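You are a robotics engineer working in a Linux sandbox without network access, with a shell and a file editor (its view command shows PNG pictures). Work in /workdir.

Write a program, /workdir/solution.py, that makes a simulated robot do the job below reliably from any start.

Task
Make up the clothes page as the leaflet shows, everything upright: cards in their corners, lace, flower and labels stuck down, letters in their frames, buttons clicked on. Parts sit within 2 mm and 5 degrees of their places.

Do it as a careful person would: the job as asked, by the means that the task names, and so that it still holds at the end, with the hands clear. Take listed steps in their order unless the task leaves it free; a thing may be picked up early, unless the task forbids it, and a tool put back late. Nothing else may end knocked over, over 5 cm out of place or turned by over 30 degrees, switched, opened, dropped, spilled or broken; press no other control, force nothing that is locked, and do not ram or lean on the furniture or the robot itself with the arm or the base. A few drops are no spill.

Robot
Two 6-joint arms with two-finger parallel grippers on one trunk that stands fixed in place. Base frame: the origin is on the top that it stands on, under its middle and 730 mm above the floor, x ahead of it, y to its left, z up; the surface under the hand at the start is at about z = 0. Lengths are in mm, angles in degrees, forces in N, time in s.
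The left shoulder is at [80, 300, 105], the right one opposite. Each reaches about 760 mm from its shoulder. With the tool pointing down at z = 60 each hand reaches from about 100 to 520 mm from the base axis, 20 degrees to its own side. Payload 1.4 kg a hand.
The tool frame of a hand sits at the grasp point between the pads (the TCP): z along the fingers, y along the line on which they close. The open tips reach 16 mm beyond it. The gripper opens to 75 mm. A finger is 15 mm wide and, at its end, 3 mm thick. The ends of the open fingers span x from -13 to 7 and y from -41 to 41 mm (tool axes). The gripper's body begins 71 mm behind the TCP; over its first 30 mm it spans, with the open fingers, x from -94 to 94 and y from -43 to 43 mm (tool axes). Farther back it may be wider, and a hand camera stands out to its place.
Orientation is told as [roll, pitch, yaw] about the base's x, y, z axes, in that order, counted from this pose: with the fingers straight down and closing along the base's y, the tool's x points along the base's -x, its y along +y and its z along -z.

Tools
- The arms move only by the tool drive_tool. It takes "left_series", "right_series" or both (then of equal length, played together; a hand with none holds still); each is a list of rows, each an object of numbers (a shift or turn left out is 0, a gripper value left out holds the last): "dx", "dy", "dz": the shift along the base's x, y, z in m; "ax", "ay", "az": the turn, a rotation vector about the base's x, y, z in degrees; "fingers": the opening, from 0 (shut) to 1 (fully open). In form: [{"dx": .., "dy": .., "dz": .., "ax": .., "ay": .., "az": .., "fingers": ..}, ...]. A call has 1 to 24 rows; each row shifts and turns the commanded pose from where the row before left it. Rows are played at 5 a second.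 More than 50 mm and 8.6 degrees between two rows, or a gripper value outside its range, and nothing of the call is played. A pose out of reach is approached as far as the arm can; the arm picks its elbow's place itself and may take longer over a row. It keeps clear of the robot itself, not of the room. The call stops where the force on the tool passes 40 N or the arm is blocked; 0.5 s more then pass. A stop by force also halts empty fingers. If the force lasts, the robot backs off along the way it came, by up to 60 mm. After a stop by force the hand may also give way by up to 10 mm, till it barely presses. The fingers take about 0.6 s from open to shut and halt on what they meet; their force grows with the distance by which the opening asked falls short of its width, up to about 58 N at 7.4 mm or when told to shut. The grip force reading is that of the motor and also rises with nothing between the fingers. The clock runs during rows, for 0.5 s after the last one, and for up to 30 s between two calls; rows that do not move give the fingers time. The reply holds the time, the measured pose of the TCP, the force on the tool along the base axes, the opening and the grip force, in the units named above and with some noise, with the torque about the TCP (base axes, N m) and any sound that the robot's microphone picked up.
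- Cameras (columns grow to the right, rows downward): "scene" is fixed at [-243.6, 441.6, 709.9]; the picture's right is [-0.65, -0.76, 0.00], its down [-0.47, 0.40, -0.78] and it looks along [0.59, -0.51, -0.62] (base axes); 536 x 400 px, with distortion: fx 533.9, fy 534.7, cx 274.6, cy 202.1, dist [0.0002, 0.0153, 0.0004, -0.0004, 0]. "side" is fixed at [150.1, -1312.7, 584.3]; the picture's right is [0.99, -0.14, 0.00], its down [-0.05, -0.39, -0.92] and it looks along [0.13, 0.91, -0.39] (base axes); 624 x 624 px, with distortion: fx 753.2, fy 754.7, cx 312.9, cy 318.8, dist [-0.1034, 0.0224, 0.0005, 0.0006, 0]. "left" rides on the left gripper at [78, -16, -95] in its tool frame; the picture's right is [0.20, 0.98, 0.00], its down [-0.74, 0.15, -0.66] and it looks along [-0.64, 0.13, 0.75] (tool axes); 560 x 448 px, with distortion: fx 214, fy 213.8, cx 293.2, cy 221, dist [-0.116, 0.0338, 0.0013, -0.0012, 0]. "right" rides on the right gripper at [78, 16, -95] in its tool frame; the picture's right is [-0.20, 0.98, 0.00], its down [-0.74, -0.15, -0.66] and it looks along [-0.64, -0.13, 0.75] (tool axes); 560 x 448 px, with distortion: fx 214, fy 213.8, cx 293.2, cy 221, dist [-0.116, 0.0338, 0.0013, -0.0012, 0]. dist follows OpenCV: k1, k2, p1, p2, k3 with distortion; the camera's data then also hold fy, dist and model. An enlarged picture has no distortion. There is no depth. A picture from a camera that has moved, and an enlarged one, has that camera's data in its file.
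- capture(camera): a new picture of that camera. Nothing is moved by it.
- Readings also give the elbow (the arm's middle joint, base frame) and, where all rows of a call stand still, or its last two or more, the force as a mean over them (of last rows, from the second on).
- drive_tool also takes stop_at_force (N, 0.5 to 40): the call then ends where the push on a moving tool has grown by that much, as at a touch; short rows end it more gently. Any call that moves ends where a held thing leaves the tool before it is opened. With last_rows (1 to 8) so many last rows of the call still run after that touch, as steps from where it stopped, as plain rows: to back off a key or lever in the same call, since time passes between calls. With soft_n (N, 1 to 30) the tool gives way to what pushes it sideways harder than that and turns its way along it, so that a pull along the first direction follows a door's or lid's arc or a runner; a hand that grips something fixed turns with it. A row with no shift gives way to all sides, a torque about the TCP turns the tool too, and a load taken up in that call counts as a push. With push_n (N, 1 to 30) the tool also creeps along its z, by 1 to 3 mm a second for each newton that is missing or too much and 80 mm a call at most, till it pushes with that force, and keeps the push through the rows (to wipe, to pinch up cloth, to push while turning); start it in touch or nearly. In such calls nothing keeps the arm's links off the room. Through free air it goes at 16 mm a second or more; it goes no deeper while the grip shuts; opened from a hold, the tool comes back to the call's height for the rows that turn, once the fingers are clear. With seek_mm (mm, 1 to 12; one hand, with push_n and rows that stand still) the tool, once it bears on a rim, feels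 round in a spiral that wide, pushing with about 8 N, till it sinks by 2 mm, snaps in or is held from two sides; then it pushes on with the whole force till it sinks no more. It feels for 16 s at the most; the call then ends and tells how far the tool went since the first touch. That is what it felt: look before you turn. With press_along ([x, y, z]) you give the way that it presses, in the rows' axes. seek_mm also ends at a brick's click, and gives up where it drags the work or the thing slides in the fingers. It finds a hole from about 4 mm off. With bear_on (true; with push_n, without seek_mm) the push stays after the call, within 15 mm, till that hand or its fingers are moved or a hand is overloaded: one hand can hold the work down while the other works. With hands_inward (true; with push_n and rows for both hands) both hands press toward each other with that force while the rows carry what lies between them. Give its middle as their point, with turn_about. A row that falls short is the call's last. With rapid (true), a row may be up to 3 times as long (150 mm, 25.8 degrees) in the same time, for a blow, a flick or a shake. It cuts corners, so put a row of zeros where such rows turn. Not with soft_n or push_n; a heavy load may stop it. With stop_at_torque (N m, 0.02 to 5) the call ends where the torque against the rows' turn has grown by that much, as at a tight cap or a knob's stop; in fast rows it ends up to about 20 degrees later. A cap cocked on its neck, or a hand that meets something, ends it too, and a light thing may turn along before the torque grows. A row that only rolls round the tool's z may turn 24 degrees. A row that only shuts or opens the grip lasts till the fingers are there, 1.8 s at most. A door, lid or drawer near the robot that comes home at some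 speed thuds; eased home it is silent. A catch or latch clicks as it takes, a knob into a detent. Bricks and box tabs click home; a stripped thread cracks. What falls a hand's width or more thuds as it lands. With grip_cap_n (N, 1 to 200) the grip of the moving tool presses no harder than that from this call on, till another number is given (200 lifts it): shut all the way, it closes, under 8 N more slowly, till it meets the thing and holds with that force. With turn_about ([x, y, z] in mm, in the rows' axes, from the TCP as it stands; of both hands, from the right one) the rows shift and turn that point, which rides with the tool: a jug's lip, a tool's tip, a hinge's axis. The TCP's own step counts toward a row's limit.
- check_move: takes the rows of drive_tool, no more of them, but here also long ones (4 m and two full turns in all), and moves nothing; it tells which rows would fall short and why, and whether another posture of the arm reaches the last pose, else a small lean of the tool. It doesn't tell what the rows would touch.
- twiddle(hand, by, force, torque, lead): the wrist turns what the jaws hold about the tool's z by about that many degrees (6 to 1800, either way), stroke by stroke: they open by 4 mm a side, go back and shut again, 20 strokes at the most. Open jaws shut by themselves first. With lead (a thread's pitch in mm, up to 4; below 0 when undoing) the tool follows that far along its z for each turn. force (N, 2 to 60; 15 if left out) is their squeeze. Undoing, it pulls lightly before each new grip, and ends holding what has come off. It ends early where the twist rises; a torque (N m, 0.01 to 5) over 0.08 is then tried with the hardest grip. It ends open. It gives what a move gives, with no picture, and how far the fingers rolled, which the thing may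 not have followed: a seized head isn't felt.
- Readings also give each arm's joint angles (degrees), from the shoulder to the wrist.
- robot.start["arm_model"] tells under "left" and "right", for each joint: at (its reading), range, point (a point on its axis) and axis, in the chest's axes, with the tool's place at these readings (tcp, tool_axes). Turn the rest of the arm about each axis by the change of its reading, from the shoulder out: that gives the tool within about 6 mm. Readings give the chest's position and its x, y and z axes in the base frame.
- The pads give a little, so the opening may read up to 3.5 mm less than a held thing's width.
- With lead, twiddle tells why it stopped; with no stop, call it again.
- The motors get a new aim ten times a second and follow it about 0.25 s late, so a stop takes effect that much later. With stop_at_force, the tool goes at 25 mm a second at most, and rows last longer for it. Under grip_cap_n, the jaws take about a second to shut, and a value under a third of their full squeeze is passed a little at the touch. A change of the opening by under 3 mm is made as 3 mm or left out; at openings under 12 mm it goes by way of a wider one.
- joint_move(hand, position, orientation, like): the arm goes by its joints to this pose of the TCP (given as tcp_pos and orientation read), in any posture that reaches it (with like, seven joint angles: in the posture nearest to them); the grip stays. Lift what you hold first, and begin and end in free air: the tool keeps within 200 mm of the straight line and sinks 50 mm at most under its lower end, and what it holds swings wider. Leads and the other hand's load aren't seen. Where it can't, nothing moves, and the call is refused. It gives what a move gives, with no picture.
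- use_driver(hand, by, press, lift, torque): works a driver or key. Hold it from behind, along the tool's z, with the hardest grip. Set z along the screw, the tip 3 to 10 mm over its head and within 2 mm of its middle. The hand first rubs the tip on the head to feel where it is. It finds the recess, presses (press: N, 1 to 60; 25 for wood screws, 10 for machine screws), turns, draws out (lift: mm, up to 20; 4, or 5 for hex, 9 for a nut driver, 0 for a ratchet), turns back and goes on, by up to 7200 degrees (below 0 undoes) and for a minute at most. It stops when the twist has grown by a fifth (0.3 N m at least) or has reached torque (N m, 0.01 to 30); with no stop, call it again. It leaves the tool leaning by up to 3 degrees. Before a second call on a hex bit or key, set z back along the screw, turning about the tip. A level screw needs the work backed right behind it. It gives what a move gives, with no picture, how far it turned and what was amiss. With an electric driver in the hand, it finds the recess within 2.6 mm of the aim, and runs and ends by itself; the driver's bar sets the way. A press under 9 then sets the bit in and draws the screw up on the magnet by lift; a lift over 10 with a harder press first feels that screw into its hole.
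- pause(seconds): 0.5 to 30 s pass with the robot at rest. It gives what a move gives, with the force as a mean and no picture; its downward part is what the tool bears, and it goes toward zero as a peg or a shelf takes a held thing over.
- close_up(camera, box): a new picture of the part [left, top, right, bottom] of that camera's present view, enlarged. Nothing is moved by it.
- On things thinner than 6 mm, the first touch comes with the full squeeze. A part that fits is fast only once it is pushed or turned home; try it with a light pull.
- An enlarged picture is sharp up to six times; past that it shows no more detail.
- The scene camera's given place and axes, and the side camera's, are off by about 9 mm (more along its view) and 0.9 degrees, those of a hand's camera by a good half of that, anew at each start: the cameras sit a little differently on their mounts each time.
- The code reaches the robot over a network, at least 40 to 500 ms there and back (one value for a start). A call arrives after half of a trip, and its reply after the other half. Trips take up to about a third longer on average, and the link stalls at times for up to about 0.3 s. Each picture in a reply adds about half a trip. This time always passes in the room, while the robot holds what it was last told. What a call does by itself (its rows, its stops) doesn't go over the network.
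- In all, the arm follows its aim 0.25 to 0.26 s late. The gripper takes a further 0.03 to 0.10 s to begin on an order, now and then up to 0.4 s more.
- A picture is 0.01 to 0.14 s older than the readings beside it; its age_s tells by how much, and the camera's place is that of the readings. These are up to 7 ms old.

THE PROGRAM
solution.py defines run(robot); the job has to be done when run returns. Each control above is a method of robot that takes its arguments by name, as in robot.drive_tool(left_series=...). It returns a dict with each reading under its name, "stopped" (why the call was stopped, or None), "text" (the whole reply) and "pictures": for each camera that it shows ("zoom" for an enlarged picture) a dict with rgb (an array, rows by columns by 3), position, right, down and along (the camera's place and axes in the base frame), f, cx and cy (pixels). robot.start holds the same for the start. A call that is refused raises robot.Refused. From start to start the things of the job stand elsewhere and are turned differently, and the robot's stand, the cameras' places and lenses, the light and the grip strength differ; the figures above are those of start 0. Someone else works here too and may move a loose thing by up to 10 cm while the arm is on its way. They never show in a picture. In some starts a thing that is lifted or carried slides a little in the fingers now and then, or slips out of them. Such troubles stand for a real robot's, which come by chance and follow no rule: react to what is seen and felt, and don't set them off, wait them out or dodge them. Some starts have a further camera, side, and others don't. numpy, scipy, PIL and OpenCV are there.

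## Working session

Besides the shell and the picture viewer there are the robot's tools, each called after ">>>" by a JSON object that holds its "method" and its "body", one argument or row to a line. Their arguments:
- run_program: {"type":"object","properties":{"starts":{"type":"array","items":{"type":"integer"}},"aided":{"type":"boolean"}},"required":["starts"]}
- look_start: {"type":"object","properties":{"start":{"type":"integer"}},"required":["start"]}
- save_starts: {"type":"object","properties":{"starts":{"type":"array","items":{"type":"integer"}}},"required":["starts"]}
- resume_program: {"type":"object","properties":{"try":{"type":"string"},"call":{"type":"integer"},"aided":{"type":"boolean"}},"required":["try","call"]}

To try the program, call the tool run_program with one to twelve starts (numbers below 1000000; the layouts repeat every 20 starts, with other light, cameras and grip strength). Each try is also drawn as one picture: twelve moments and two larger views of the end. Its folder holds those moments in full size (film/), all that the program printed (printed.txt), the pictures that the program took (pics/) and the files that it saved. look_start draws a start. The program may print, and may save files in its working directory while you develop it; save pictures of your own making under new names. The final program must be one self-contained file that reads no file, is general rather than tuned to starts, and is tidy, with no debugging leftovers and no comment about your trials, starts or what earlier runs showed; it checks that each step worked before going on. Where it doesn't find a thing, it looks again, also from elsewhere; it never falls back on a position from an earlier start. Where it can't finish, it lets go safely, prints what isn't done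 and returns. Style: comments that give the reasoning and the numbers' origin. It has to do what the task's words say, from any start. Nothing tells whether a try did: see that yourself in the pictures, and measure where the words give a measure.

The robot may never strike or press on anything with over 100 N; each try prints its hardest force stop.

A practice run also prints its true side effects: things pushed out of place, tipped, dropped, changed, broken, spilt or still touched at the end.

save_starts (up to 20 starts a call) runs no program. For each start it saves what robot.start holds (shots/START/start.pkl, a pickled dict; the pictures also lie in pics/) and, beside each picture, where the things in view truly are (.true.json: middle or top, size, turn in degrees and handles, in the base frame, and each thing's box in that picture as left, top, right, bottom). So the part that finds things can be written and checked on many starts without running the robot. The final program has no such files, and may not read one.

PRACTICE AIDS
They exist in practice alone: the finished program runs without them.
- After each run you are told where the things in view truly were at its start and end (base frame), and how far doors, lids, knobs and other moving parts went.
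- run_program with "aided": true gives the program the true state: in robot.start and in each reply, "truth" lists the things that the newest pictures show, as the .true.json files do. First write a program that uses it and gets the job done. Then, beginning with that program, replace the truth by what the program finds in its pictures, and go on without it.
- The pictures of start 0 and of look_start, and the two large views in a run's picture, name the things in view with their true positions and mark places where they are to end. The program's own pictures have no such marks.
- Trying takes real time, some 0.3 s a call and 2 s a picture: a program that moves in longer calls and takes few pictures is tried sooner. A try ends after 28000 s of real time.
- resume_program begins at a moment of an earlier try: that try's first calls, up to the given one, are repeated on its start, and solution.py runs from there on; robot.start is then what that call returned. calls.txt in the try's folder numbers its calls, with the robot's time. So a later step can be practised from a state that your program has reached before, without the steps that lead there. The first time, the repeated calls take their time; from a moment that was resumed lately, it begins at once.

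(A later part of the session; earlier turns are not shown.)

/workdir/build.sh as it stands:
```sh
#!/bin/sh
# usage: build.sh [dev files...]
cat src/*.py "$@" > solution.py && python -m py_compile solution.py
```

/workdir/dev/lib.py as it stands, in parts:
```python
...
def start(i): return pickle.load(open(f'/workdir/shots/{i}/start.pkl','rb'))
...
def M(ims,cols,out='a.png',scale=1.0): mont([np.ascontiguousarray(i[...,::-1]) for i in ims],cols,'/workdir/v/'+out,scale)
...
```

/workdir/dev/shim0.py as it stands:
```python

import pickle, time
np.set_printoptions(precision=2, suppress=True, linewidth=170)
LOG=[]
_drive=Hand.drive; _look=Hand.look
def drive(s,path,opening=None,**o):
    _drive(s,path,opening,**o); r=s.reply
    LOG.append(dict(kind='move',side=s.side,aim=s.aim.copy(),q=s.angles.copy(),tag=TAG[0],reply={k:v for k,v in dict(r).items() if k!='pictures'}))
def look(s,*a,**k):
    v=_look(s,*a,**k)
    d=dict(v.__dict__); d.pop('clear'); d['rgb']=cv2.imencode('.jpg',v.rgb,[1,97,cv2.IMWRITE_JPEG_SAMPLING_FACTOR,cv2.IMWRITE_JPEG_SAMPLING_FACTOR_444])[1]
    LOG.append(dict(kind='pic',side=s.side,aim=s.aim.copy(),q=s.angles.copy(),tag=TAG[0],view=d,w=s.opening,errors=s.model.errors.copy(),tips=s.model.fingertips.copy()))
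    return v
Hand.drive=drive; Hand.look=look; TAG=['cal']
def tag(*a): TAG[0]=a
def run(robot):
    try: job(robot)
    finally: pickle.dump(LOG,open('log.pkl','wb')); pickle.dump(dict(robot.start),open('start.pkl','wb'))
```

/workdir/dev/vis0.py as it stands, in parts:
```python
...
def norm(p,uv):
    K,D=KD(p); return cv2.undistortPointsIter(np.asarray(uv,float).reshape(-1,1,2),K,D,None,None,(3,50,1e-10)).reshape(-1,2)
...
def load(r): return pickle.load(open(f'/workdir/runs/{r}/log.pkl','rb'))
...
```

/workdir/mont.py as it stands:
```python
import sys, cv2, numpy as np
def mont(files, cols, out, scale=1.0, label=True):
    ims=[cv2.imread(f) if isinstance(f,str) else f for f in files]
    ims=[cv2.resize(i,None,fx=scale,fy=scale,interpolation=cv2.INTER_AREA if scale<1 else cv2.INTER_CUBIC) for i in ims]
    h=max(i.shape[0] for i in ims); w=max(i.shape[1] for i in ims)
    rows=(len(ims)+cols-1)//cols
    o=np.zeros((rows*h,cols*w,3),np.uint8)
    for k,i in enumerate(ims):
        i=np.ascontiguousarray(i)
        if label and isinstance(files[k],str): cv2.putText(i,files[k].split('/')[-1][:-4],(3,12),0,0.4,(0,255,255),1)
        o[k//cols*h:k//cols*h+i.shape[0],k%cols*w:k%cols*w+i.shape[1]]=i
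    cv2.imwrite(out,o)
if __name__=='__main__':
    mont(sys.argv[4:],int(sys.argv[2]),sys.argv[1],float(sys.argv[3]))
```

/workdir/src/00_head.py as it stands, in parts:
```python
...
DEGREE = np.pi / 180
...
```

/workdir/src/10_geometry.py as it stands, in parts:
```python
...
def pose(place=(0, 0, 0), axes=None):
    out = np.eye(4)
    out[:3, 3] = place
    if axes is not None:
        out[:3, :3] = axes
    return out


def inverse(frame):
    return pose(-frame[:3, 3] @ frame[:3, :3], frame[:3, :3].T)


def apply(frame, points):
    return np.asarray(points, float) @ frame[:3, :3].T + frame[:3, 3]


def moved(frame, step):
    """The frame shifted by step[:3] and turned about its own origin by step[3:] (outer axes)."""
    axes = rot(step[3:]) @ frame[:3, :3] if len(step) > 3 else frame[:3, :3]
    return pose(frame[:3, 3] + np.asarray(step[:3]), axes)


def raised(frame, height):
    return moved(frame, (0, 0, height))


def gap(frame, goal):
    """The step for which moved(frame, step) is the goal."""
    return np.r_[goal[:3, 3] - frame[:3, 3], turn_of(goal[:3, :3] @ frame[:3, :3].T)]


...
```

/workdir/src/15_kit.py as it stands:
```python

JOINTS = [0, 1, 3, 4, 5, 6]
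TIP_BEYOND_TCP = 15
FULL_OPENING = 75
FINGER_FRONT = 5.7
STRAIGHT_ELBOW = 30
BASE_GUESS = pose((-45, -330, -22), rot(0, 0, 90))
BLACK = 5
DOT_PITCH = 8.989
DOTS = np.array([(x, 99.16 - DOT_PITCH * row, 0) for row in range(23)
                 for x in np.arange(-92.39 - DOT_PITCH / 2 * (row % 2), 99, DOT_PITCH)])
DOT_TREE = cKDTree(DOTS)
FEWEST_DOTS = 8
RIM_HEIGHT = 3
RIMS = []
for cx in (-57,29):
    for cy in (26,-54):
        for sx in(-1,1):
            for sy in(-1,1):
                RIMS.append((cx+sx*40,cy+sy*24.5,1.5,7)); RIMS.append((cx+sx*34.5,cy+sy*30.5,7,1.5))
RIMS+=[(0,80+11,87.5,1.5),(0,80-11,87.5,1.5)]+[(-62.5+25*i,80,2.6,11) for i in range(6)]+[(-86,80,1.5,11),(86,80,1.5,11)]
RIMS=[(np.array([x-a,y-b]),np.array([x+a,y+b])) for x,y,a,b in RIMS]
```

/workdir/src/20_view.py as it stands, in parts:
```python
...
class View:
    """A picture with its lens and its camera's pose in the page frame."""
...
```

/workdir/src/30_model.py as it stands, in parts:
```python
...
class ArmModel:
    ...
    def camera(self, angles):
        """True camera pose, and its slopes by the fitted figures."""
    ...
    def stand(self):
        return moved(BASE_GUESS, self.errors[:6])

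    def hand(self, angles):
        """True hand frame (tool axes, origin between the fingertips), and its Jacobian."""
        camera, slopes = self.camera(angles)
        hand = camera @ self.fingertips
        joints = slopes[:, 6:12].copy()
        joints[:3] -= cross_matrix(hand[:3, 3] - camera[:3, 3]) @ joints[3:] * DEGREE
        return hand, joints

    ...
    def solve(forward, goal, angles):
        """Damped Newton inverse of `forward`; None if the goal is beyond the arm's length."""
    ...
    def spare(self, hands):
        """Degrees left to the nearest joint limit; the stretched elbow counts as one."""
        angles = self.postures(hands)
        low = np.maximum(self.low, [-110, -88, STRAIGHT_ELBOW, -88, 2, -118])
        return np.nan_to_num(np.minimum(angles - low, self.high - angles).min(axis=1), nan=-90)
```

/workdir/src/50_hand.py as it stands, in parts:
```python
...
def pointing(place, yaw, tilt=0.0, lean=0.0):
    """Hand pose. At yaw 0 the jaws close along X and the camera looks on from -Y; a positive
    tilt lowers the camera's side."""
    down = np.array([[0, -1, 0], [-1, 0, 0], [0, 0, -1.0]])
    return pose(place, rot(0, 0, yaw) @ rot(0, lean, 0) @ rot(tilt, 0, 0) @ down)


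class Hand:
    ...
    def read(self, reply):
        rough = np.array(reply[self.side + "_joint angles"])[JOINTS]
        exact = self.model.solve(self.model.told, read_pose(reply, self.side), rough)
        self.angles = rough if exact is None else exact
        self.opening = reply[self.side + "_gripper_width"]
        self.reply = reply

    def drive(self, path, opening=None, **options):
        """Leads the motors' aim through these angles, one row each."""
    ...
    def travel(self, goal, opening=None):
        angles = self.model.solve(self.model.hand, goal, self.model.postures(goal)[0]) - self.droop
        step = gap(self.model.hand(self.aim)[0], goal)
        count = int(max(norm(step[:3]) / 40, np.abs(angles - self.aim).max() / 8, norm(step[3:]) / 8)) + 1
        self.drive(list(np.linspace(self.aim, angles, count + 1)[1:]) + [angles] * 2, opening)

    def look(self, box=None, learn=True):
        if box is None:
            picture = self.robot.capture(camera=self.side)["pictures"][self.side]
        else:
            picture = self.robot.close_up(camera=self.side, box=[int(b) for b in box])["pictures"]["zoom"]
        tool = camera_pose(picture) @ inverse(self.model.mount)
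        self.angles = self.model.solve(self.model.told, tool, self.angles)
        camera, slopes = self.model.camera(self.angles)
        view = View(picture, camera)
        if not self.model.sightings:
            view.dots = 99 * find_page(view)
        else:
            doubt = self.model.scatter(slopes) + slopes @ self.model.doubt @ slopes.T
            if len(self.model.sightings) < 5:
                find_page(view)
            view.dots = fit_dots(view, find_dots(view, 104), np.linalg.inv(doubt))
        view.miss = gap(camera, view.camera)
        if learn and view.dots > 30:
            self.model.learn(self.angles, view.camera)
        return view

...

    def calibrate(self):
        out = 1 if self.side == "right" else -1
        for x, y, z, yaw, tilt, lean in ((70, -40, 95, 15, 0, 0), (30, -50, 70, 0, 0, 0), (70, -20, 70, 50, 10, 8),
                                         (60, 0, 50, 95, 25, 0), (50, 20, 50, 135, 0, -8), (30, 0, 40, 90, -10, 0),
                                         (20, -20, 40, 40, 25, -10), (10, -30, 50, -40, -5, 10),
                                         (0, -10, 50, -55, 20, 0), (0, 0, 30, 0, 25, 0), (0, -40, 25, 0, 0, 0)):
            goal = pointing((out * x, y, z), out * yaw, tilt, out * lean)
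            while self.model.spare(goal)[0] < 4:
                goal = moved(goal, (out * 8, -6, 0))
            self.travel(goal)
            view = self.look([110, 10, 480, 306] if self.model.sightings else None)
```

```bash
cd /workdir && cat >> dev/lib.py <<'E'
def getview(e):
    v=View.__new__(View); v.__dict__.update(e['view']); v.rgb=cv2.imdecode(v.rgb,1); v.clear=np.ones(v.rgb.shape[:2],np.uint8); v.e=e; return v
E
cat > /tmp/t.py <<'E'
exec(open('/workdir/dev/lib.py').read())
np.set_printoptions(precision=1)
ims=[]
for s in (0,3,5):
    log=load(f'008_start{s}'); side=log[0]['side']
    ims+=[getview(e).rgb for e in log if e['kind']=='pic'][:3]
    if s==3: continue
    for k,e in enumerate(log):
        if e['kind']=='pic' and e['tag'][0] in('down','press','go'):
            H=e['view']['camera']@e['tips']
            if e['tag'][0]=='go': H0=H; d0=e['q']-e['aim']
            if s==5 and e['tag'][0]=='press' and e['tag'][2] not in (9,20): continue
            if e['tag'][0]=='press' and e['tag'][2] in (3,16): continue
            r=log[k-1]['reply']
            print(s,*e['tag'],gap(H0,H)[:2],round(H[2,3],2),gap(H0,H)[3:],'dq',e['q']-e['aim']-d0,'F',np.array(r.get(side+'_mean force',r[side+'_force'])))
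M(ims,3,scale=.8)
E
python /tmp/t.py
```

```text
0 go [0. 0.] 10.32 [0. 0. 0.] dq [0. 0. 0. 0. 0. 0.] F [ 0.2 -0.1  0.7]
0 down 0 1 [ 1.1 -0.8] 7.72 [-0.2 -0.3  0. ] dq [ 0.   0.   0.3 -0.2  0.1 -0. ] F [-0.1 -0.2  0.4]
0 down 0 2 [ 1.5 -1. ] 5.74 [-0.4 -0.7 -0. ] dq [ 0.   0.1  0.5 -0.3  0.1  0. ] F [ 0.3 -0.5 -0.1]
0 down 0 3 [ 1.4 -1.1] 5.59 [-0.3 -0.7 -0. ] dq [ 0.1 -0.1  0.5 -0.4  0.1  0. ] F [ 0.  -0.   0.3]
0 down 0 4 [ 1.9 -1.4] 3.9 [-0.6 -1.   0. ] dq [ 0.  -0.   0.4 -0.3  0.1  0. ] F [ 0.2 -0.   0.1]
0 down 0 5 [ 2.3 -1.7] 2.52 [-0.8 -1.2  0. ] dq [ 0.1 -0.   0.5 -0.3  0.2  0. ] F [ 0.1 -0.5  0. ]
0 down 0 6 [ 2.2 -1.8] 2.42 [-0.8 -1.1  0. ] dq [ 0.1 -0.3  0.5 -0.4  0.2  0. ] F [ 0.2 -0.2  0.4]
0 down 0 7 [ 2.4 -2. ] 1.44 [-0.9 -1.3  0. ] dq [ 0.1 -0.3  0.5 -0.3  0.2 -0. ] F [0.  0.3 1.9]
0 down 0 8 [ 2.4 -2. ] 1.4 [-0.9 -1.3  0. ] dq [ 0.1 -0.6  0.5 -0.4  0.2  0. ] F [-0.5 -0.4  2.5]
0 press 0 6 [ 2.4 -2. ] 1.33 [-0.8 -1.4  0.1] dq [ 0.1 -1.6 -0.3  0.5  1.   0. ] F [-0.2  0.1  8.2]
0 press 0 9 [ 2.4 -1.9] 1.36 [-0.8 -1.4  0.1] dq [ 0.1 -2.1 -0.7  0.9  1.4 -0. ] F [-0.5 -0.3 10.8]
0 press 0 12 [ 2.4 -2. ] 1.38 [-1.  -1.5  0.1] dq [ 0.  -2.4 -1.4  1.6  1.8 -0. ] F [-0.6 -0.4 13. ]
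0 press 0 20 [ 2.4 -1.9] 1.35 [-0.9 -1.5  0.1] dq [ 0.1 -3.9 -2.5  2.8  3.   0. ] F [-0.5 -0.1 20.8]
0 press 0 10 [ 2.4 -1.9] 1.33 [-0.9 -1.6  0.1] dq [ 0.1 -2.1 -1.1  1.3  1.6  0.1] F [-0.   0.7 12.5]
0 press 0 0 [ 2.4 -2. ] 1.42 [-0.9 -1.7  0.1] dq [ 0.1 -0.3  0.3 -0.1  0.3  0.1] F [-0.5  0.1  3.8]
0 go [0. 0.] 9.86 [0. 0. 0.] dq [0. 0. 0. 0. 0. 0.] F [0.1 0.5 0.3]
0 down 1 1 [ 0.3 -0.3] 8.2 [-0.1 -0.2 -0. ] dq [ 0.  -0.   0.2 -0.1  0.   0. ] F [-0.6 -0.5  0.1]
0 down 1 2 [ 0.2 -0.1] 7.93 [-0.1 -0.1 -0. ] dq [ 0.  -0.3  0.2 -0.3  0.   0. ] F [0.1 0.1 0.2]
0 down 1 3 [ 1.2 -0.4] 5.37 [-0.6 -0.5 -0.3] dq [-0.1 -0.   0.2 -0.2 -0.   0.2] F [-0.2 -0.6  0.3]
0 down 1 4 [ 1.2 -0.4] 5.3 [-0.5 -0.5 -0.3] dq [-0.1 -0.3  0.3 -0.2 -0.   0.2] F [0.  0.  0.4]
0 down 1 5 [ 1.4 -0.6] 2.9 [-0.8 -0.7 -0.3] dq [-0.1 -0.1  0.3 -0.4 -0.   0.1] F [-0.5 -0.4  0.3]
0 down 1 6 [ 1.7 -0.9] 1.38 [-1.1 -0.9 -0.4] dq [-0.1 -0.1  0.4 -0.4 -0.   0.2] F [-0.7 -0.1  0.3]
0 down 1 7 [ 1.7 -0.9] 1.35 [-1.1 -0.9 -0.4] dq [-0.1 -0.3  0.4 -0.4 -0.   0.2] F [0.1 0.3 1.4]
0 down 1 8 [ 1.7 -0.9] 1.34 [-1.1 -0.9 -0.4] dq [-0.1 -0.6  0.4 -0.4 -0.   0.2] F [-0.1  0.6  2.3]
0 press 1 6 [ 1.6 -0.9] 1.34 [-1.3 -0.9 -0.4] dq [-0.2 -1.5 -0.6  0.7 -0.9  0.2] F [-0.6  0.3  7.6]
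0 press 1 9 [ 1.7 -0.9] 1.29 [-1.2 -0.9 -0.4] dq [-0.2 -2.  -1.   1.2 -1.4  0.2] F [-0.1  0.4  9.4]
0 press 1 12 [ 1.7 -0.9] 1.27 [-1.3 -0.9 -0.4] dq [-0.2 -2.5 -1.4  1.6 -1.8  0.1] F [-0.5 -0.2 13.2]
0 press 1 20 [ 1.6 -0.9] 1.27 [-1.2 -0.9 -0.4] dq [-0.2 -3.9 -2.6  3.  -3.1  0.2] F [-0.2 -0.2 20.3]
0 press 1 10 [ 1.7 -0.9] 1.3 [-1.4 -0.9 -0.5] dq [-0.2 -2.  -1.3  1.5 -1.6  0.1] F [-0.4 -0.5 10.9]
0 press 1 0 [ 1.7 -0.9] 1.35 [-1.5 -0.9 -0.4] dq [-0.3 -0.2  0.1 -0.1 -0.2  0.1] F [-0.5 -0.3  4. ]
0 go [0. 0.] 6.99 [0. 0. 0.] dq [0. 0. 0. 0. 0. 0.] F [0.4 0.6 0.4]
0 down 2 1 [ 0.3 -0.4] 5.95 [-0.  -0.   0.1] dq [-0.1 -0.2  0.2 -0.2 -0.  -0.1] F [0.  0.4 0.6]
0 down 2 2 [ 0.6 -0.6] 5.83 [-0.1 -0.1  0. ] dq [-0.1 -0.4  0.2 -0.1 -0.1 -0.1] F [-0.2  0.1 -0. ]
0 down 2 3 [ 0.6 -0.6] 5.01 [-0.2 -0.1  0. ] dq [-0.1 -0.6  0.3 -0.2 -0.  -0.1] F [-0.3  0.2  0.3]
0 down 2 4 [ 0.5 -0.5] 4.74 [-0.2 -0.1  0. ] dq [-0.1 -0.8  0.3 -0.3 -0.  -0.1] F [-0.3 -0.1  0.6]
0 down 2 5 [ 0.9 -0.9] 3.45 [-0.4 -0.3  0. ] dq [-0.1 -0.7  0.3 -0.2 -0.1 -0.1] F [-1.1 -0.   2.3]
0 down 2 6 [ 0.9 -0.9] 3.42 [-0.4 -0.3  0. ] dq [-0.1 -1.   0.3 -0.2 -0.1 -0.1] F [-1.2 -0.8  2.6]
0 down 2 7 [ 0.9 -0.9] 3.42 [-0.5 -0.3  0.1] dq [-0.1 -1.2  0.3 -0.3 -0.1 -0.1] F [-1.3 -1.1  3.3]
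0 down 2 8 [ 0.9 -0.9] 3.41 [-0.6 -0.4  0. ] dq [-0.1 -1.2  0.1 -0.  -0.1 -0.1] F [-1.7 -1.2  4. ]
0 press 2 6 [ 0.9 -0.9] 3.35 [-0.7 -0.4 -0. ] dq [-0.1 -2.3 -1.1 -1.6 -1.1 -0.1] F [-1.4 -0.9  9.9]
0 press 2 9 [ 0.9 -0.9] 3.31 [-0.9 -0.5  0. ] dq [-0.1 -2.6 -1.9 -2.  -1.6 -0.1] F [-1.5 -1.1 12.2]
0 press 2 12 [ 0.9 -0.9] 3.27 [-0.9 -0.5  0. ] dq [-0.1 -3.2 -2.4 -2.7 -1.9 -0.1] F [-0.6  0.1 14.8]
0 press 2 20 [ 3.4 -4.9] -2.07 [-2.1 -1.3 -0.1] dq [-0.  -4.2 -3.9 -4.5 -3.2 -0. ] F [-0.8  0.4 21. ]
0 press 2 10 [ 0.9 -0.9] 3.26 [-0.9 -0.5 -0. ] dq [ 0.1 -2.8 -2.1 -2.3 -1.7  0. ] F [-1.4 -1.7 16.2]
0 press 2 0 [ 0.9 -0.9] 3.41 [-1.2 -0.4 -0.1] dq [-0.3 -0.9 -0.3  0.4 -0.5 -0.1] F [-1.7 -1.6  5.3]
5 go [0. 0.] 14.1 [0. 0. 0.] dq [0. 0. 0. 0. 0. 0.] F [-0.  -0.2  0.4]
5 down 0 1 [-0.8  0.4] 11.22 [0.1 0.6 0. ] dq [ 0.   0.2 -0.   0.1  0.3 -0. ] F [-0.4  0.9 -0.1]
5 down 0 2 [-0.8  0.3] 11.13 [ 0.1  0.6 -0. ] dq [ 0.   0.1 -0.   0.   0.3 -0. ] F [0.2 0.2 0.3]
5 down 0 3 [-2.4 -0.6] 7.24 [-0.4  1.2 -0. ] dq [ 0.   0.5 -0.1  0.4  0.3  0. ] F [-0.6  1.2 -0.1]
5 down 0 4 [-2.4 -0.7] 6.78 [-0.4  1.3 -0. ] dq [ 0.1  0.4 -0.1  0.4  0.2  0. ] F [-0.4  0.7  0.3]
5 down 0 5 [-2.3 -0.7] 6.71 [-0.4  1.3 -0. ] dq [ 0.   0.2 -0.   0.3  0.3 -0. ] F [0.  0.6 0. ]
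5 down 0 6 [-2.1 -0.6] 5.58 [-0.3  1.3 -0. ] dq [ 0.   0.1  0.2  0.   0.3 -0. ] F [ 0.4 -0.1 -0. ]
5 down 0 7 [-3.2 -1.1] 1.94 [-0.5  1.8  0.2] dq [ 0.1  0.3  0.4 -0.1  0.4  0.2] F [-0.2  0.4  0.5]
5 down 0 8 [-3.1 -1.1] 1.83 [-0.5  1.8  0.2] dq [ 0.1  0.1  0.4 -0.1  0.4  0.2] F [0.1 0.3 0.2]
5 press 0 9 [-3.2 -1.2] 1.0 [-0.6  1.9  0.2] dq [ 0.1 -2.1 -1.2  1.7  1.2  0.2] F [-0.5  0.5  9. ]
5 press 0 20 [-3.2 -1.2] 0.97 [-0.4  1.9  0.1] dq [ 0.2 -5.4 -2.4  3.5  2.5  0.3] F [ 0.2 -1.4 21.4]
5 go [0. 0.] 3.57 [0. 0. 0.] dq [0. 0. 0. 0. 0. 0.] F [ 0.6 -1.1  0.2]
5 down 1 1 [-0.3 -0.1] 2.38 [-0.1  0.1  0. ] dq [ 0.  -0.1  0.2 -0.2  0.  -0. ] F [ 0.7 -1.1  0.4]
5 down 1 2 [-0.9 -0.4] 1.8 [-0.1  0.2  0. ] dq [-0.  -0.2  0.3 -0.1 -0.  -0. ] F [-0.7  0.2 -0.2]
5 down 1 3 [-0.9 -0.4] 1.82 [-0.1  0.2  0.1] dq [-0.  -0.4  0.3 -0.1 -0.  -0. ] F [-0.3 -0.3  0.2]
5 down 1 4 [-0.8  0. ] 1.76 [-0.1  0.1  0.1] dq [-0.1 -0.6  0.3 -0.3 -0.  -0. ] F [ 0.4 -0.7  0.2]
5 down 1 5 [-0.7  0.2] 1.05 [-0.1  0.1  0.1] dq [-0.1 -0.8  0.5 -0.5  0.  -0. ] F [ 0.5 -1.4  1.3]
5 down 1 6 [-0.7  0.2] 1.09 [-0.1  0.1  0.1] dq [-0.1 -0.9  0.4 -0.3 -0.  -0. ] F [-1.   0.2  0.6]
5 down 1 7 [-0.8  0.2] 1.07 [-0.1  0.1  0.1] dq [-0.1 -1.1  0.5 -0.4 -0.  -0. ] F [-0.6  0.7  0.5]
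5 down 1 8 [-0.8  0.3] 1.06 [-0.1  0.1  0.1] dq [-0.1 -1.3  0.5 -0.4 -0.1 -0. ] F [-0.2 -0.1  0.6]
5 press 1 9 [-0.8  0.3] 1.0 [-0.1  0.1  0.2] dq [-0.1 -3.8 -0.9  0.9 -1.7  0. ] F [-0.4  0.3  9.8]
5 press 1 20 [-0.8  0.3] 1.0 [-0.2  0.1  0.2] dq [-0.1 -6.7 -2.7  2.9 -3.8 -0.1] F [-0.4  0.4 20.2]
5 go [0. 0.] 5.23 [0. 0. 0.] dq [0. 0. 0. 0. 0. 0.] F [ 0.5 -0.4  0.5]
5 down 2 1 [-0.2 -0.2] 4.12 [-0.  0. -0.] dq [ 0.  -0.1  0.2 -0.2 -0.  -0. ] F [ 0.1 -0.2  0.2]
5 down 2 2 [-0.2 -0.7] 3.5 [-0.1 -0.1 -0.1] dq [-0.  -0.3  0.3 -0.3 -0.1 -0. ] F [-0.1  0.4  0. ]
5 down 2 3 [-0.1 -0.8] 3.51 [-0.1 -0.1 -0.1] dq [ 0.  -0.4  0.3 -0.3 -0.1 -0. ] F [0.  0.3 0.3]
5 down 2 4 [-0.1 -0.8] 3.49 [-0.1 -0.1 -0.1] dq [-0.  -0.6  0.3 -0.3 -0.1 -0. ] F [ 0.6 -0.   0.3]
5 down 2 5 [-0.1 -0.8] 3.46 [-0.1 -0.  -0.1] dq [ 0.  -0.8  0.4 -0.4 -0.1 -0. ] F [0.2 0.2 1.5]
5 down 2 6 [-0.1 -0.8] 3.47 [-0.1 -0.1 -0.1] dq [ 0.  -0.9  0.3 -0.3 -0.1 -0. ] F [-0.1  1.6  0.7]
5 down 2 7 [-0.1 -0.9] 3.45 [-0.1 -0.1 -0.1] dq [ 0.  -1.1  0.3 -0.3 -0.1 -0. ] F [0.3 0.5 1.7]
5 down 2 8 [-0.1 -0.8] 3.43 [-0.1 -0.  -0.1] dq [ 0.  -1.3  0.3 -0.3 -0.1 -0. ] F [-0.3  0.8  2.3]
5 press 2 9 [-0.  -0.8] 3.29 [-0.2  0.1 -0.2] dq [ 0.  -3.6 -1.8 -2.7 -1.1 -0.1] F [-0.5  1.4 10.4]
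5 press 2 20 [-2.4 -4.6] 0.15 [-0.9  1.  -0.4] dq [ 0.1 -6.5 -4.2 -5.6 -2.1 -0.1] F [ 0.   0.8 21.5]
```

View /workdir/v/a.png

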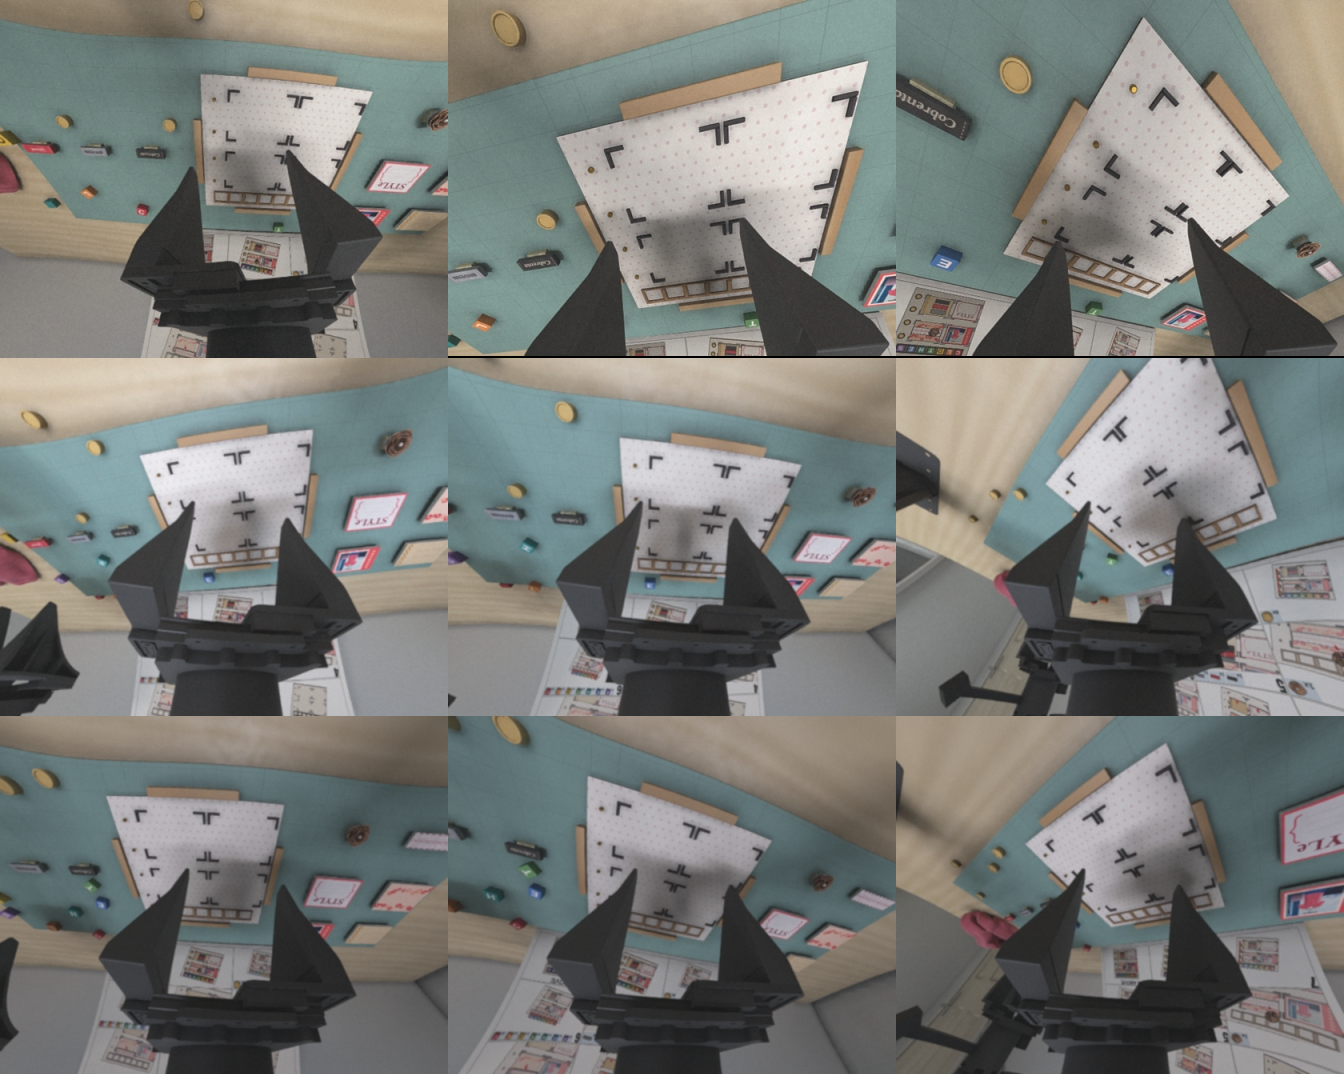

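```bash
cd /workdir
sed -i 's/^TIP_BEYOND_TCP = 15/TIP_BEYOND_TCP = 16\nSTIFFNESS = np.array([80, 80, 80, 10, 10, 10]) * 1000 * DEGREE ** 2/' src/15_kit.py
sed -i 's/view = self.look(\[110, 10, 480, 306\] if self.model.sightings else None)/view = self.look([130, 20, 460, 284])/' src/50_hand.py
python - <<'E'
s=open('/workdir/src/50_hand.py').read()
s=s.replace('''            picture = self.robot.capture(camera=self.side)["pictures"][self.side]
''','''            self.shown = self.robot.capture(camera=self.side); picture = self.shown["pictures"][self.side]
''').replace('''            picture = self.robot.close_up(camera=self.side, box=[int(b) for b in box])["pictures"]["zoom"]
''','''            self.shown = self.robot.close_up(camera=self.side, box=[int(b) for b in box]); picture = self.shown["pictures"]["zoom"]
''')
s=s.replace('''    def calibrate(self):''','''    def settle(self, goal, opening=None):
        angles = self.model.solve(self.model.hand, goal, self.angles)
        slopes = self.model.hand(angles)[1]
        back = np.array([1.1, -1.7, -1.3, 0, 0, 1.5])
        back[3:5] = -np.linalg.solve(slopes[:2, 3:5], slopes[:2] @ back)
        self.drive([angles - self.droop + back * f for f in (1, 1, 0.7, 0.45, 0.25, 0.1, 0, 0, 0)], opening)
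        self.droop += 0.75 * (self.angles - angles)

    def press(self, base, force, rows=3):
        slopes = self.model.hand(self.angles)[1]
        goal = base - force * slopes[2] / STIFFNESS
        self.drive(list(np.linspace(self.aim, goal, rows + 1)[1:]) + [goal] * 3)
        return self.reply[self.side + "_mean force"][2]

    def grip(self, opening, force=None):
        self.drive([self.aim] * (5 if force else 1), opening, **({"grip_cap_n": force} if force else {}))

    def calibrate(self):''')
open('/workdir/src/50_hand.py','w').write(s)
s=open('/workdir/dev/shim0.py').read()
s=s.replace("tips=s.model.fingertips.copy()))","tips=s.model.fingertips.copy(),truth=s.shown.get('truth')))\n    for t in s.shown.get('truth') or []: SEEN[(t['name'],tuple(t['centre']))]=t").replace("LOG=[]","LOG=[]; SEEN={}")
open('/workdir/dev/shim0.py','w').write(s)
E
cat > dev/e7.py <<'E'
def job(robot):
    Y=[t for t in robot.start['truth'] if t['name']=='style card'][0]['centre'][1]-205
    def P(c): return np.array([Y-c[1],c[0]-338,c[2]-21.0])
    L,R=Hand(robot,'left'),Hand(robot,'right')
    def reach(h,goal):
        sh=apply(h.model.stand(),h.model.points[0])
        while h.model.spare(goal)[0]<4:
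            d=sh[:2]-goal[:2,3]; goal=moved(goal,np.r_[8*d/norm(d)*(1 if norm(d)>220 else -1),0])
        return goal
    def park(h):
        sh=apply(h.model.stand(),h.model.points[0]); o=1 if h is R else -1
        h.travel(pointing((sh[0]+o*170,sh[1]+170,110),-o*45))
    park(L)
    for h,o in ((R,1),(L,-1)):
        tag('cal'); h.calibrate(); m=h.model
        m.fingertips=inverse(m.mount@moved(np.eye(4),m.errors[14:]))@pose((0,0,16))
        tag('tips'); h.travel(pointing((-14,-68,22),0)); h.look([215,135,385,271])
        for x,y,yaw,tilt in ((120,120,10,10),(130,20,10,0),(130,-120,10,-5),(360,-110,-10,-5),(360,20,-10,0),(360,130,-10,10)):
            tag('survey'); h.travel(reach(h,pointing((o*x,y,100),o*yaw,tilt)),15); h.look(learn=False); h.look([100,0,480,304])
        if h is R:
            tag('leaf'); h.travel(reach(h,pointing((130,100,100),0,15)),75); h.look([215,150,385,286],learn=False)
        park(h)
    buttons=[P(t['centre']) for t in SEEN.values() if 'snap' in t['name'] or 'button' in t['name']]
    print({t['name'] for t in SEEN.values()},len(buttons))
    BOX=[190,90,410,266]
    def where(h): return h.look(BOX).camera@h.model.fingertips
    def servo(h,goal,tol=0.6,ztol=0.7):
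        for k in range(5):
            h.settle(goal); e=gap(h.model.hand(h.angles)[0],goal)
            if norm(e[:2])<tol and abs(e[2])<ztol: break
        return where(h)
    def touch(h):
        J=h.model.hand(h.angles)[1]
        for k in range(6):
            q=h.aim+np.eye(6)[1]*(-3)/J[2,1]; h.drive([(q+h.aim)/2]+[q]*3)
            if h.reply[h.side+'_mean force'][2]>1.5: break
        return h.aim.copy()
    def snd(h): return [l for l in h.reply['text'].split('\n') if not l.startswith(('left','right','chest','t:'))]+[h.reply['stopped'] or '']
    def pp(h,name,a,b,thick,width,yaw,tilt,force,press,clear=1.2,pull=0,yaw0=None):
        up=clear-thick/2+5.7*abs(np.sin(tilt*DEGREE))
        A=pointing(np.add(a,(0,0,up)),yaw if yaw0 is None else yaw0,tilt); B=pointing(np.add(b,(0,0,up)),yaw,tilt)
        if h.model.spare([A,B,raised(A,35),raised(B,35)]).min()<1: print(name,'unreachable'); return
        tag(name,'hover'); h.travel(raised(A,50)); h.travel(raised(A,30),min(75,width+20)); where(h)
        tag(name,'at'); h.settle(raised(A,8)); H=servo(h,A,1.0)
        off=inverse(A)@H
        tag(name,'shut'); h.grip(0,force); where(h); w=h.opening; gf=h.reply[h.side+'_gripper_force']
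        tag(name,'lift'); h.travel(raised(A,40)); where(h)
        tag(name,'over'); h.travel(raised(B,35)); s=snd(h); where(h)
        tag(name,'near'); h.settle(raised(B@off,10)); servo(h,raised(B@off,2 if pull and name[:3]!='but' else 5.5))
        tag(name,'touch'); q=touch(h); H=where(h); out=[name,'w',w,gf,h.opening,s,'touch',gap(B@off,H)[:3]]
        for F in press:
            tag(name,'press',F); f=h.press(q,F); out+=['| F',round(f,1),round(gap(B@off,h.model.hand(h.angles)[0])[2],1)]+[x for x in snd(h) if x]
            if pull:
                tag(name,'pull',F); f=h.press(q,-pull); H=where(h); out+=['pull',round(f,1),round(gap(B@off,H)[2],1)]+[x for x in snd(h) if x]
                h.press(q,0)
        h.press(q,0)
        tag(name,'open'); h.grip(width+7); where(h)
        tag(name,'done'); h.travel(raised(B,35)); where(h)
        print(*out)
    for name,a,b,tilt in (('outfit',(-205,115),(-57,26),20),('floral',(-330,15),(29,26),28),('style',(-205,15),(-57,-54),0),('brands',(-330,115),(29,-54),20)):
        pp(L,name,(*a,6.5),(*b,2.5),5,57,-90,tilt,12,[5])
    pp(L,'lace',(-310,-80,6),(29,26,7),4,20,-90,28,15,[0,8],pull=8)
    pp(L,'flower',(-195,-80,12),(11,26,17),16,27,-90,25,12,[0,8],clear=6,pull=8)
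    park(L)
    for name,x,y,pr,pl in (('grey',260,-37,[0,3,6,10],8),('red',345,-54,[10],14),('black',175,-71,[10],22)):
        pp(R,name,(x,0,7),(21,y,8),6,40,0,0 if Y<-40 else 15,25,pr,pull=pl)
    for k,(c,y) in enumerate(zip(buttons[:2],(46,-74))):
        pp(R,'button%d'%k,c,(86,y,5),10,16,45,0,50,[4,8,12,17,23,30],clear=2,pull=0,yaw0=0)
E
./build.sh dev/shim0.py dev/e7.py
```

```text
(no output)
```

>>> {"method": "run_program", "body": {
  "starts": [0,3,6,14],
  "aided": true
}}

```text
start 0: the program ran to its end; ended at 514 s after 370 calls; force stops 0; side effects: none; picture: runs/009_start0/film.png
truly, at the start (base frame, mm): outfit card middle [453.0, 135.0, 28.0], turned -90.0 degrees; floral card middle [353.0, 260.0, 28.0], turned -90.0 degrees; style card middle [353.0, 135.0, 28.0], turned -90.0 degrees; brands card middle [453.0, 260.0, 28.0], turned -90.0 degrees; lace trim middle [258.0, 240.0, 27.0], turned -90.0 degrees; peach flower middle [258.0, 125.0, 33.0], turned -90.0 degrees; clothing label middle [338.0, -330.0, 28.0], turned -90.0 degrees; clothing label middle [338.0, -415.0, 28.0], turned -90.0 degrees; clothing label middle [338.0, -245.0, 28.0], turned -90.0 degrees; letter tile middle [461.0, -291.0, 24.0], turned 74.0 degrees; letter tile middle [425.0, -382.0, 24.0], turned -59.0 degrees; letter tile middle [327.0, -458.0, 24.0], turned 11.0 degrees; letter tile middle [490.0, -32.0, 24.0], turned -87.0 degrees; letter tile middle [482.0, -505.0, 6.0], turned -175.0 degrees; letter tile middle [466.0, -212.0, 24.0], turned -100.0 degrees; letter tile middle [557.0, -300.0, 9.0], turned 71.0 degrees
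truly, at the end (base frame, mm): outfit card middle [360.0, -13.0, 26.0], turned -91.0 degrees; floral card middle [368.0, -110.0, 26.0], turned -90.0 degrees; style card middle [282.0, -13.0, 25.0], turned -90.0 degrees; brands card middle [282.0, -99.0, 25.0], turned -90.0 degrees; lace trim middle [368.0, -107.0, 31.0], turned -90.0 degrees; peach flower middle [364.0, -84.0, 40.0], turned -90.0 degrees; clothing label middle [299.0, -89.0, 30.0], turned -90.0 degrees; clothing label middle [281.0, -89.0, 30.0], turned -90.0 degrees; clothing label middle [264.0, -92.0, 30.0], turned -90.0 degrees; letter tile middle [461.0, -291.0, 24.0], turned 74.0 degrees; letter tile middle [425.0, -382.0, 24.0], turned -59.0 degrees; letter tile middle [357.0, -468.0, 9.0], turned -90.0 degrees; letter tile middle [490.0, -32.0, 24.0], turned -87.0 degrees; letter tile middle [482.0, -505.0, 6.0], turned -175.0 degrees; letter tile middle [466.0, -212.0, 24.0], turned -100.0 degrees; letter tile middle [557.0, -300.0, 9.0], turned 71.0 degrees
solution.py:398: RuntimeWarning: invalid value encountered in divide
  shoulder = np.angle(span / (upper + fore * np.exp(1j * elbow)))
{'clothing label', 'letter tile', 'outfit card', 'brands card', 'style card', 'lace trim', 'peach flower', 'floral card'} 0
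outfit w 56.2 12.4 56.2 [''] touch [-1.04 -1.43  3.37] | F 6.4 1.9
floral w 56.2 12.6 56.2 [''] touch [ 0.41 -1.11 -0.31] | F 7.1 -1.6
style w 56.6 13.1 56.6 [''] touch [-1.29 -1.14  1.2 ] | F 6.7 -1.5
brands w 56.2 13.4 56.2 [''] touch [ 0.72 -0.34 -0.92] | F 7.5 -2.0
lace w 19.0 14.0 19.0 [''] touch [-0.53 -1.29  0.05] | F 1.3 -0.1 pull -0.5 12.5 | F 10.0 0.4 pull -0.6 9.3
flower w 25.8 11.3 25.8 [''] touch [-0.78 -0.86  1.7 ] | F 2.0 1.2 pull -0.7 11.2 | F 8.7 -2.7 pull -0.5 5.6
grey w 39.1 22.1 39.1 [''] touch [-0.2  -1.89  0.68] | F 2.4 -0.1 pull -0.5 4.7 | F 6.0 -0.4 pull -0.6 2.1 | F 7.7 -0.8 pull -0.4 1.3 | F 12.2 -1.6 pull -0.5 3.5
red w 39.1 22.0 39.1 [''] touch [-1.09 -1.97 -0.55] | F 11.9 -2.7 pull -0.8 8.1
black w 39.1 22.0 39.1 [''] touch [-1.52  0.2   4.21] | F 15.8 1.1 pull -0.8 16.1

start 3: the program ran to its end; ended at 543 s after 374 calls; force stops 0; side effects: none; picture: runs/009_start3/film.png
truly, at the start (base frame, mm): outfit card middle [453.0, 235.0, 28.0], turned -90.0 degrees; floral card middle [353.0, 360.0, 28.0], turned -90.0 degrees; style card middle [353.0, 235.0, 28.0], turned -90.0 degrees; brands card middle [453.0, 360.0, 28.0], turned -90.0 degrees; lace trim middle [258.0, 340.0, 27.0], turned -90.0 degrees; peach flower middle [258.0, 225.0, 33.0], turned -90.0 degrees; clothing label middle [338.0, -230.0, 28.0], turned -90.0 degrees; clothing label middle [338.0, -315.0, 28.0], turned -90.0 degrees; clothing label middle [338.0, -145.0, 28.0], turned -90.0 degrees; letter tile middle [522.0, -332.0, 9.0], turned -88.0 degrees; letter tile middle [506.0, -261.0, 24.0], turned 63.0 degrees; letter tile middle [328.0, -374.0, 9.0], turned -5.0 degrees; letter tile middle [392.0, -108.0, 24.0], turned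 -145.0 degrees; letter tile middle [396.0, -225.0, 24.0], turned -41.0 degrees; letter tile middle [465.0, -37.0, 24.0], turned 92.0 degrees; letter tile middle [436.0, -357.0, 24.0], turned 106.0 degrees
truly, at the end (base frame, mm): outfit card middle [364.0, 87.0, 25.0], turned -90.0 degrees; floral card middle [363.0, 0.0, 25.0], turned -90.0 degrees; style card middle [284.0, 89.0, 26.0], turned -91.0 degrees; brands card middle [284.0, 1.0, 25.0], turned -90.0 degrees; lace trim middle [365.0, -2.0, 29.0], turned -88.0 degrees; peach flower middle [367.0, 16.0, 39.0], turned -90.0 degrees; clothing label middle [302.0, 13.0, 30.0], turned -90.0 degrees; clothing label middle [286.0, 11.0, 30.0], turned -90.0 degrees; clothing label middle [269.0, 12.0, 30.0], turned -90.0 degrees; letter tile middle [522.0, -332.0, 9.0], turned -88.0 degrees; letter tile middle [506.0, -261.0, 24.0], turned 63.0 degrees; letter tile middle [328.0, -374.0, 9.0], turned -5.0 degrees; letter tile middle [392.0, -108.0, 24.0], turned -145.0 degrees; letter tile middle [396.0, -225.0, 24.0], turned -41.0 degrees; letter tile middle [465.0, -37.0, 24.0], turned 92.0 degrees; letter tile middle [436.0, -357.0, 24.0], turned 106.0 degrees
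{'style card', 'floral card', 'clothing label', 'letter tile', 'lace trim', 'brands card', 'peach flower', 'outfit card'} 0
outfit w 56.2 13.7 56.2 [''] touch [-0.31 -0.48  0.57] | F 5.5 -1.3
floral w 56.3 10.6 56.3 [''] touch [ 0.06  0.16 -0.18] | F 5.9 -1.5
style w 56.2 12.8 56.2 [''] touch [-1.58 -0.03  2.16] | F 7.3 0.5
brands w 56.3 12.5 56.3 [''] touch [-1.03  0.11 -0.02] | F 6.1 -0.8
lace w 19.0 14.4 19.0 [''] touch [ 0.34  0.17 -0.08] | F 1.7 -0.1 pull -0.2 10.9 | F 8.0 -1.8 pull -0.8 7.7
flower w 25.9 16.5 25.9 [''] touch [-0.24  0.61  0.46] | F 1.6 0.1 pull -0.8 9.8 | F 8.6 -1.6 pull -0.9 6.4
grey w 39.0 23.0 39.0 [''] touch [-1.88 -1.32  1.19] | F 2.2 0.3 pull -0.6 2.5 | F 5.7 -0.3 pull -0.9 2.8 | F 9.0 -0.7 pull -0.5 2.0 | F 12.3 -1.7 pull -0.5 2.1
red w 39.0 23.3 39.0 [''] touch [-0.39 -0.52 -0.46] | F 10.7 -3.5 pull -0.6 16.2
black w 39.0 22.3 39.0 [''] touch [-0.74 -0.4   1.48] | F 11.9 -1.0 pull -0.6 37.7

start 6: the simulator could not run this start; take another

start 14: the simulator could not run this start; take another
```

```bash
cd /workdir && ls runs/009_start6 runs/009_start14; ls runs/009_start6/pics | tail -3; cat runs/009_start6/printed.txt runs/009_start14/printed.txt; cat > /tmp/t.py <<'E'
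exec(open('/workdir/dev/lib.py').read())
log=load('009_start0'); P={e['tag']:e for e in log if e['kind']=='pic'}
M([getview(P[(n,t)]).rgb for n in ('outfit','floral','lace','flower','red') for t in ('at','over','touch','done')],4,scale=.85)
E
python /tmp/t.py
```

```text
runs/009_start14:
pics
printed.txt
solution.py

runs/009_start6:
pics
printed.txt
solution.py
073_zoom.png
075_zoom.json
075_zoom.png
solution.py:398: RuntimeWarning: invalid value encountered in divide
  shoulder = np.angle(span / (upper + fore * np.exp(1j * elbow)))
solution.py:398: RuntimeWarning: invalid value encountered in divide
  shoulder = np.angle(span / (upper + fore * np.exp(1j * elbow)))
```

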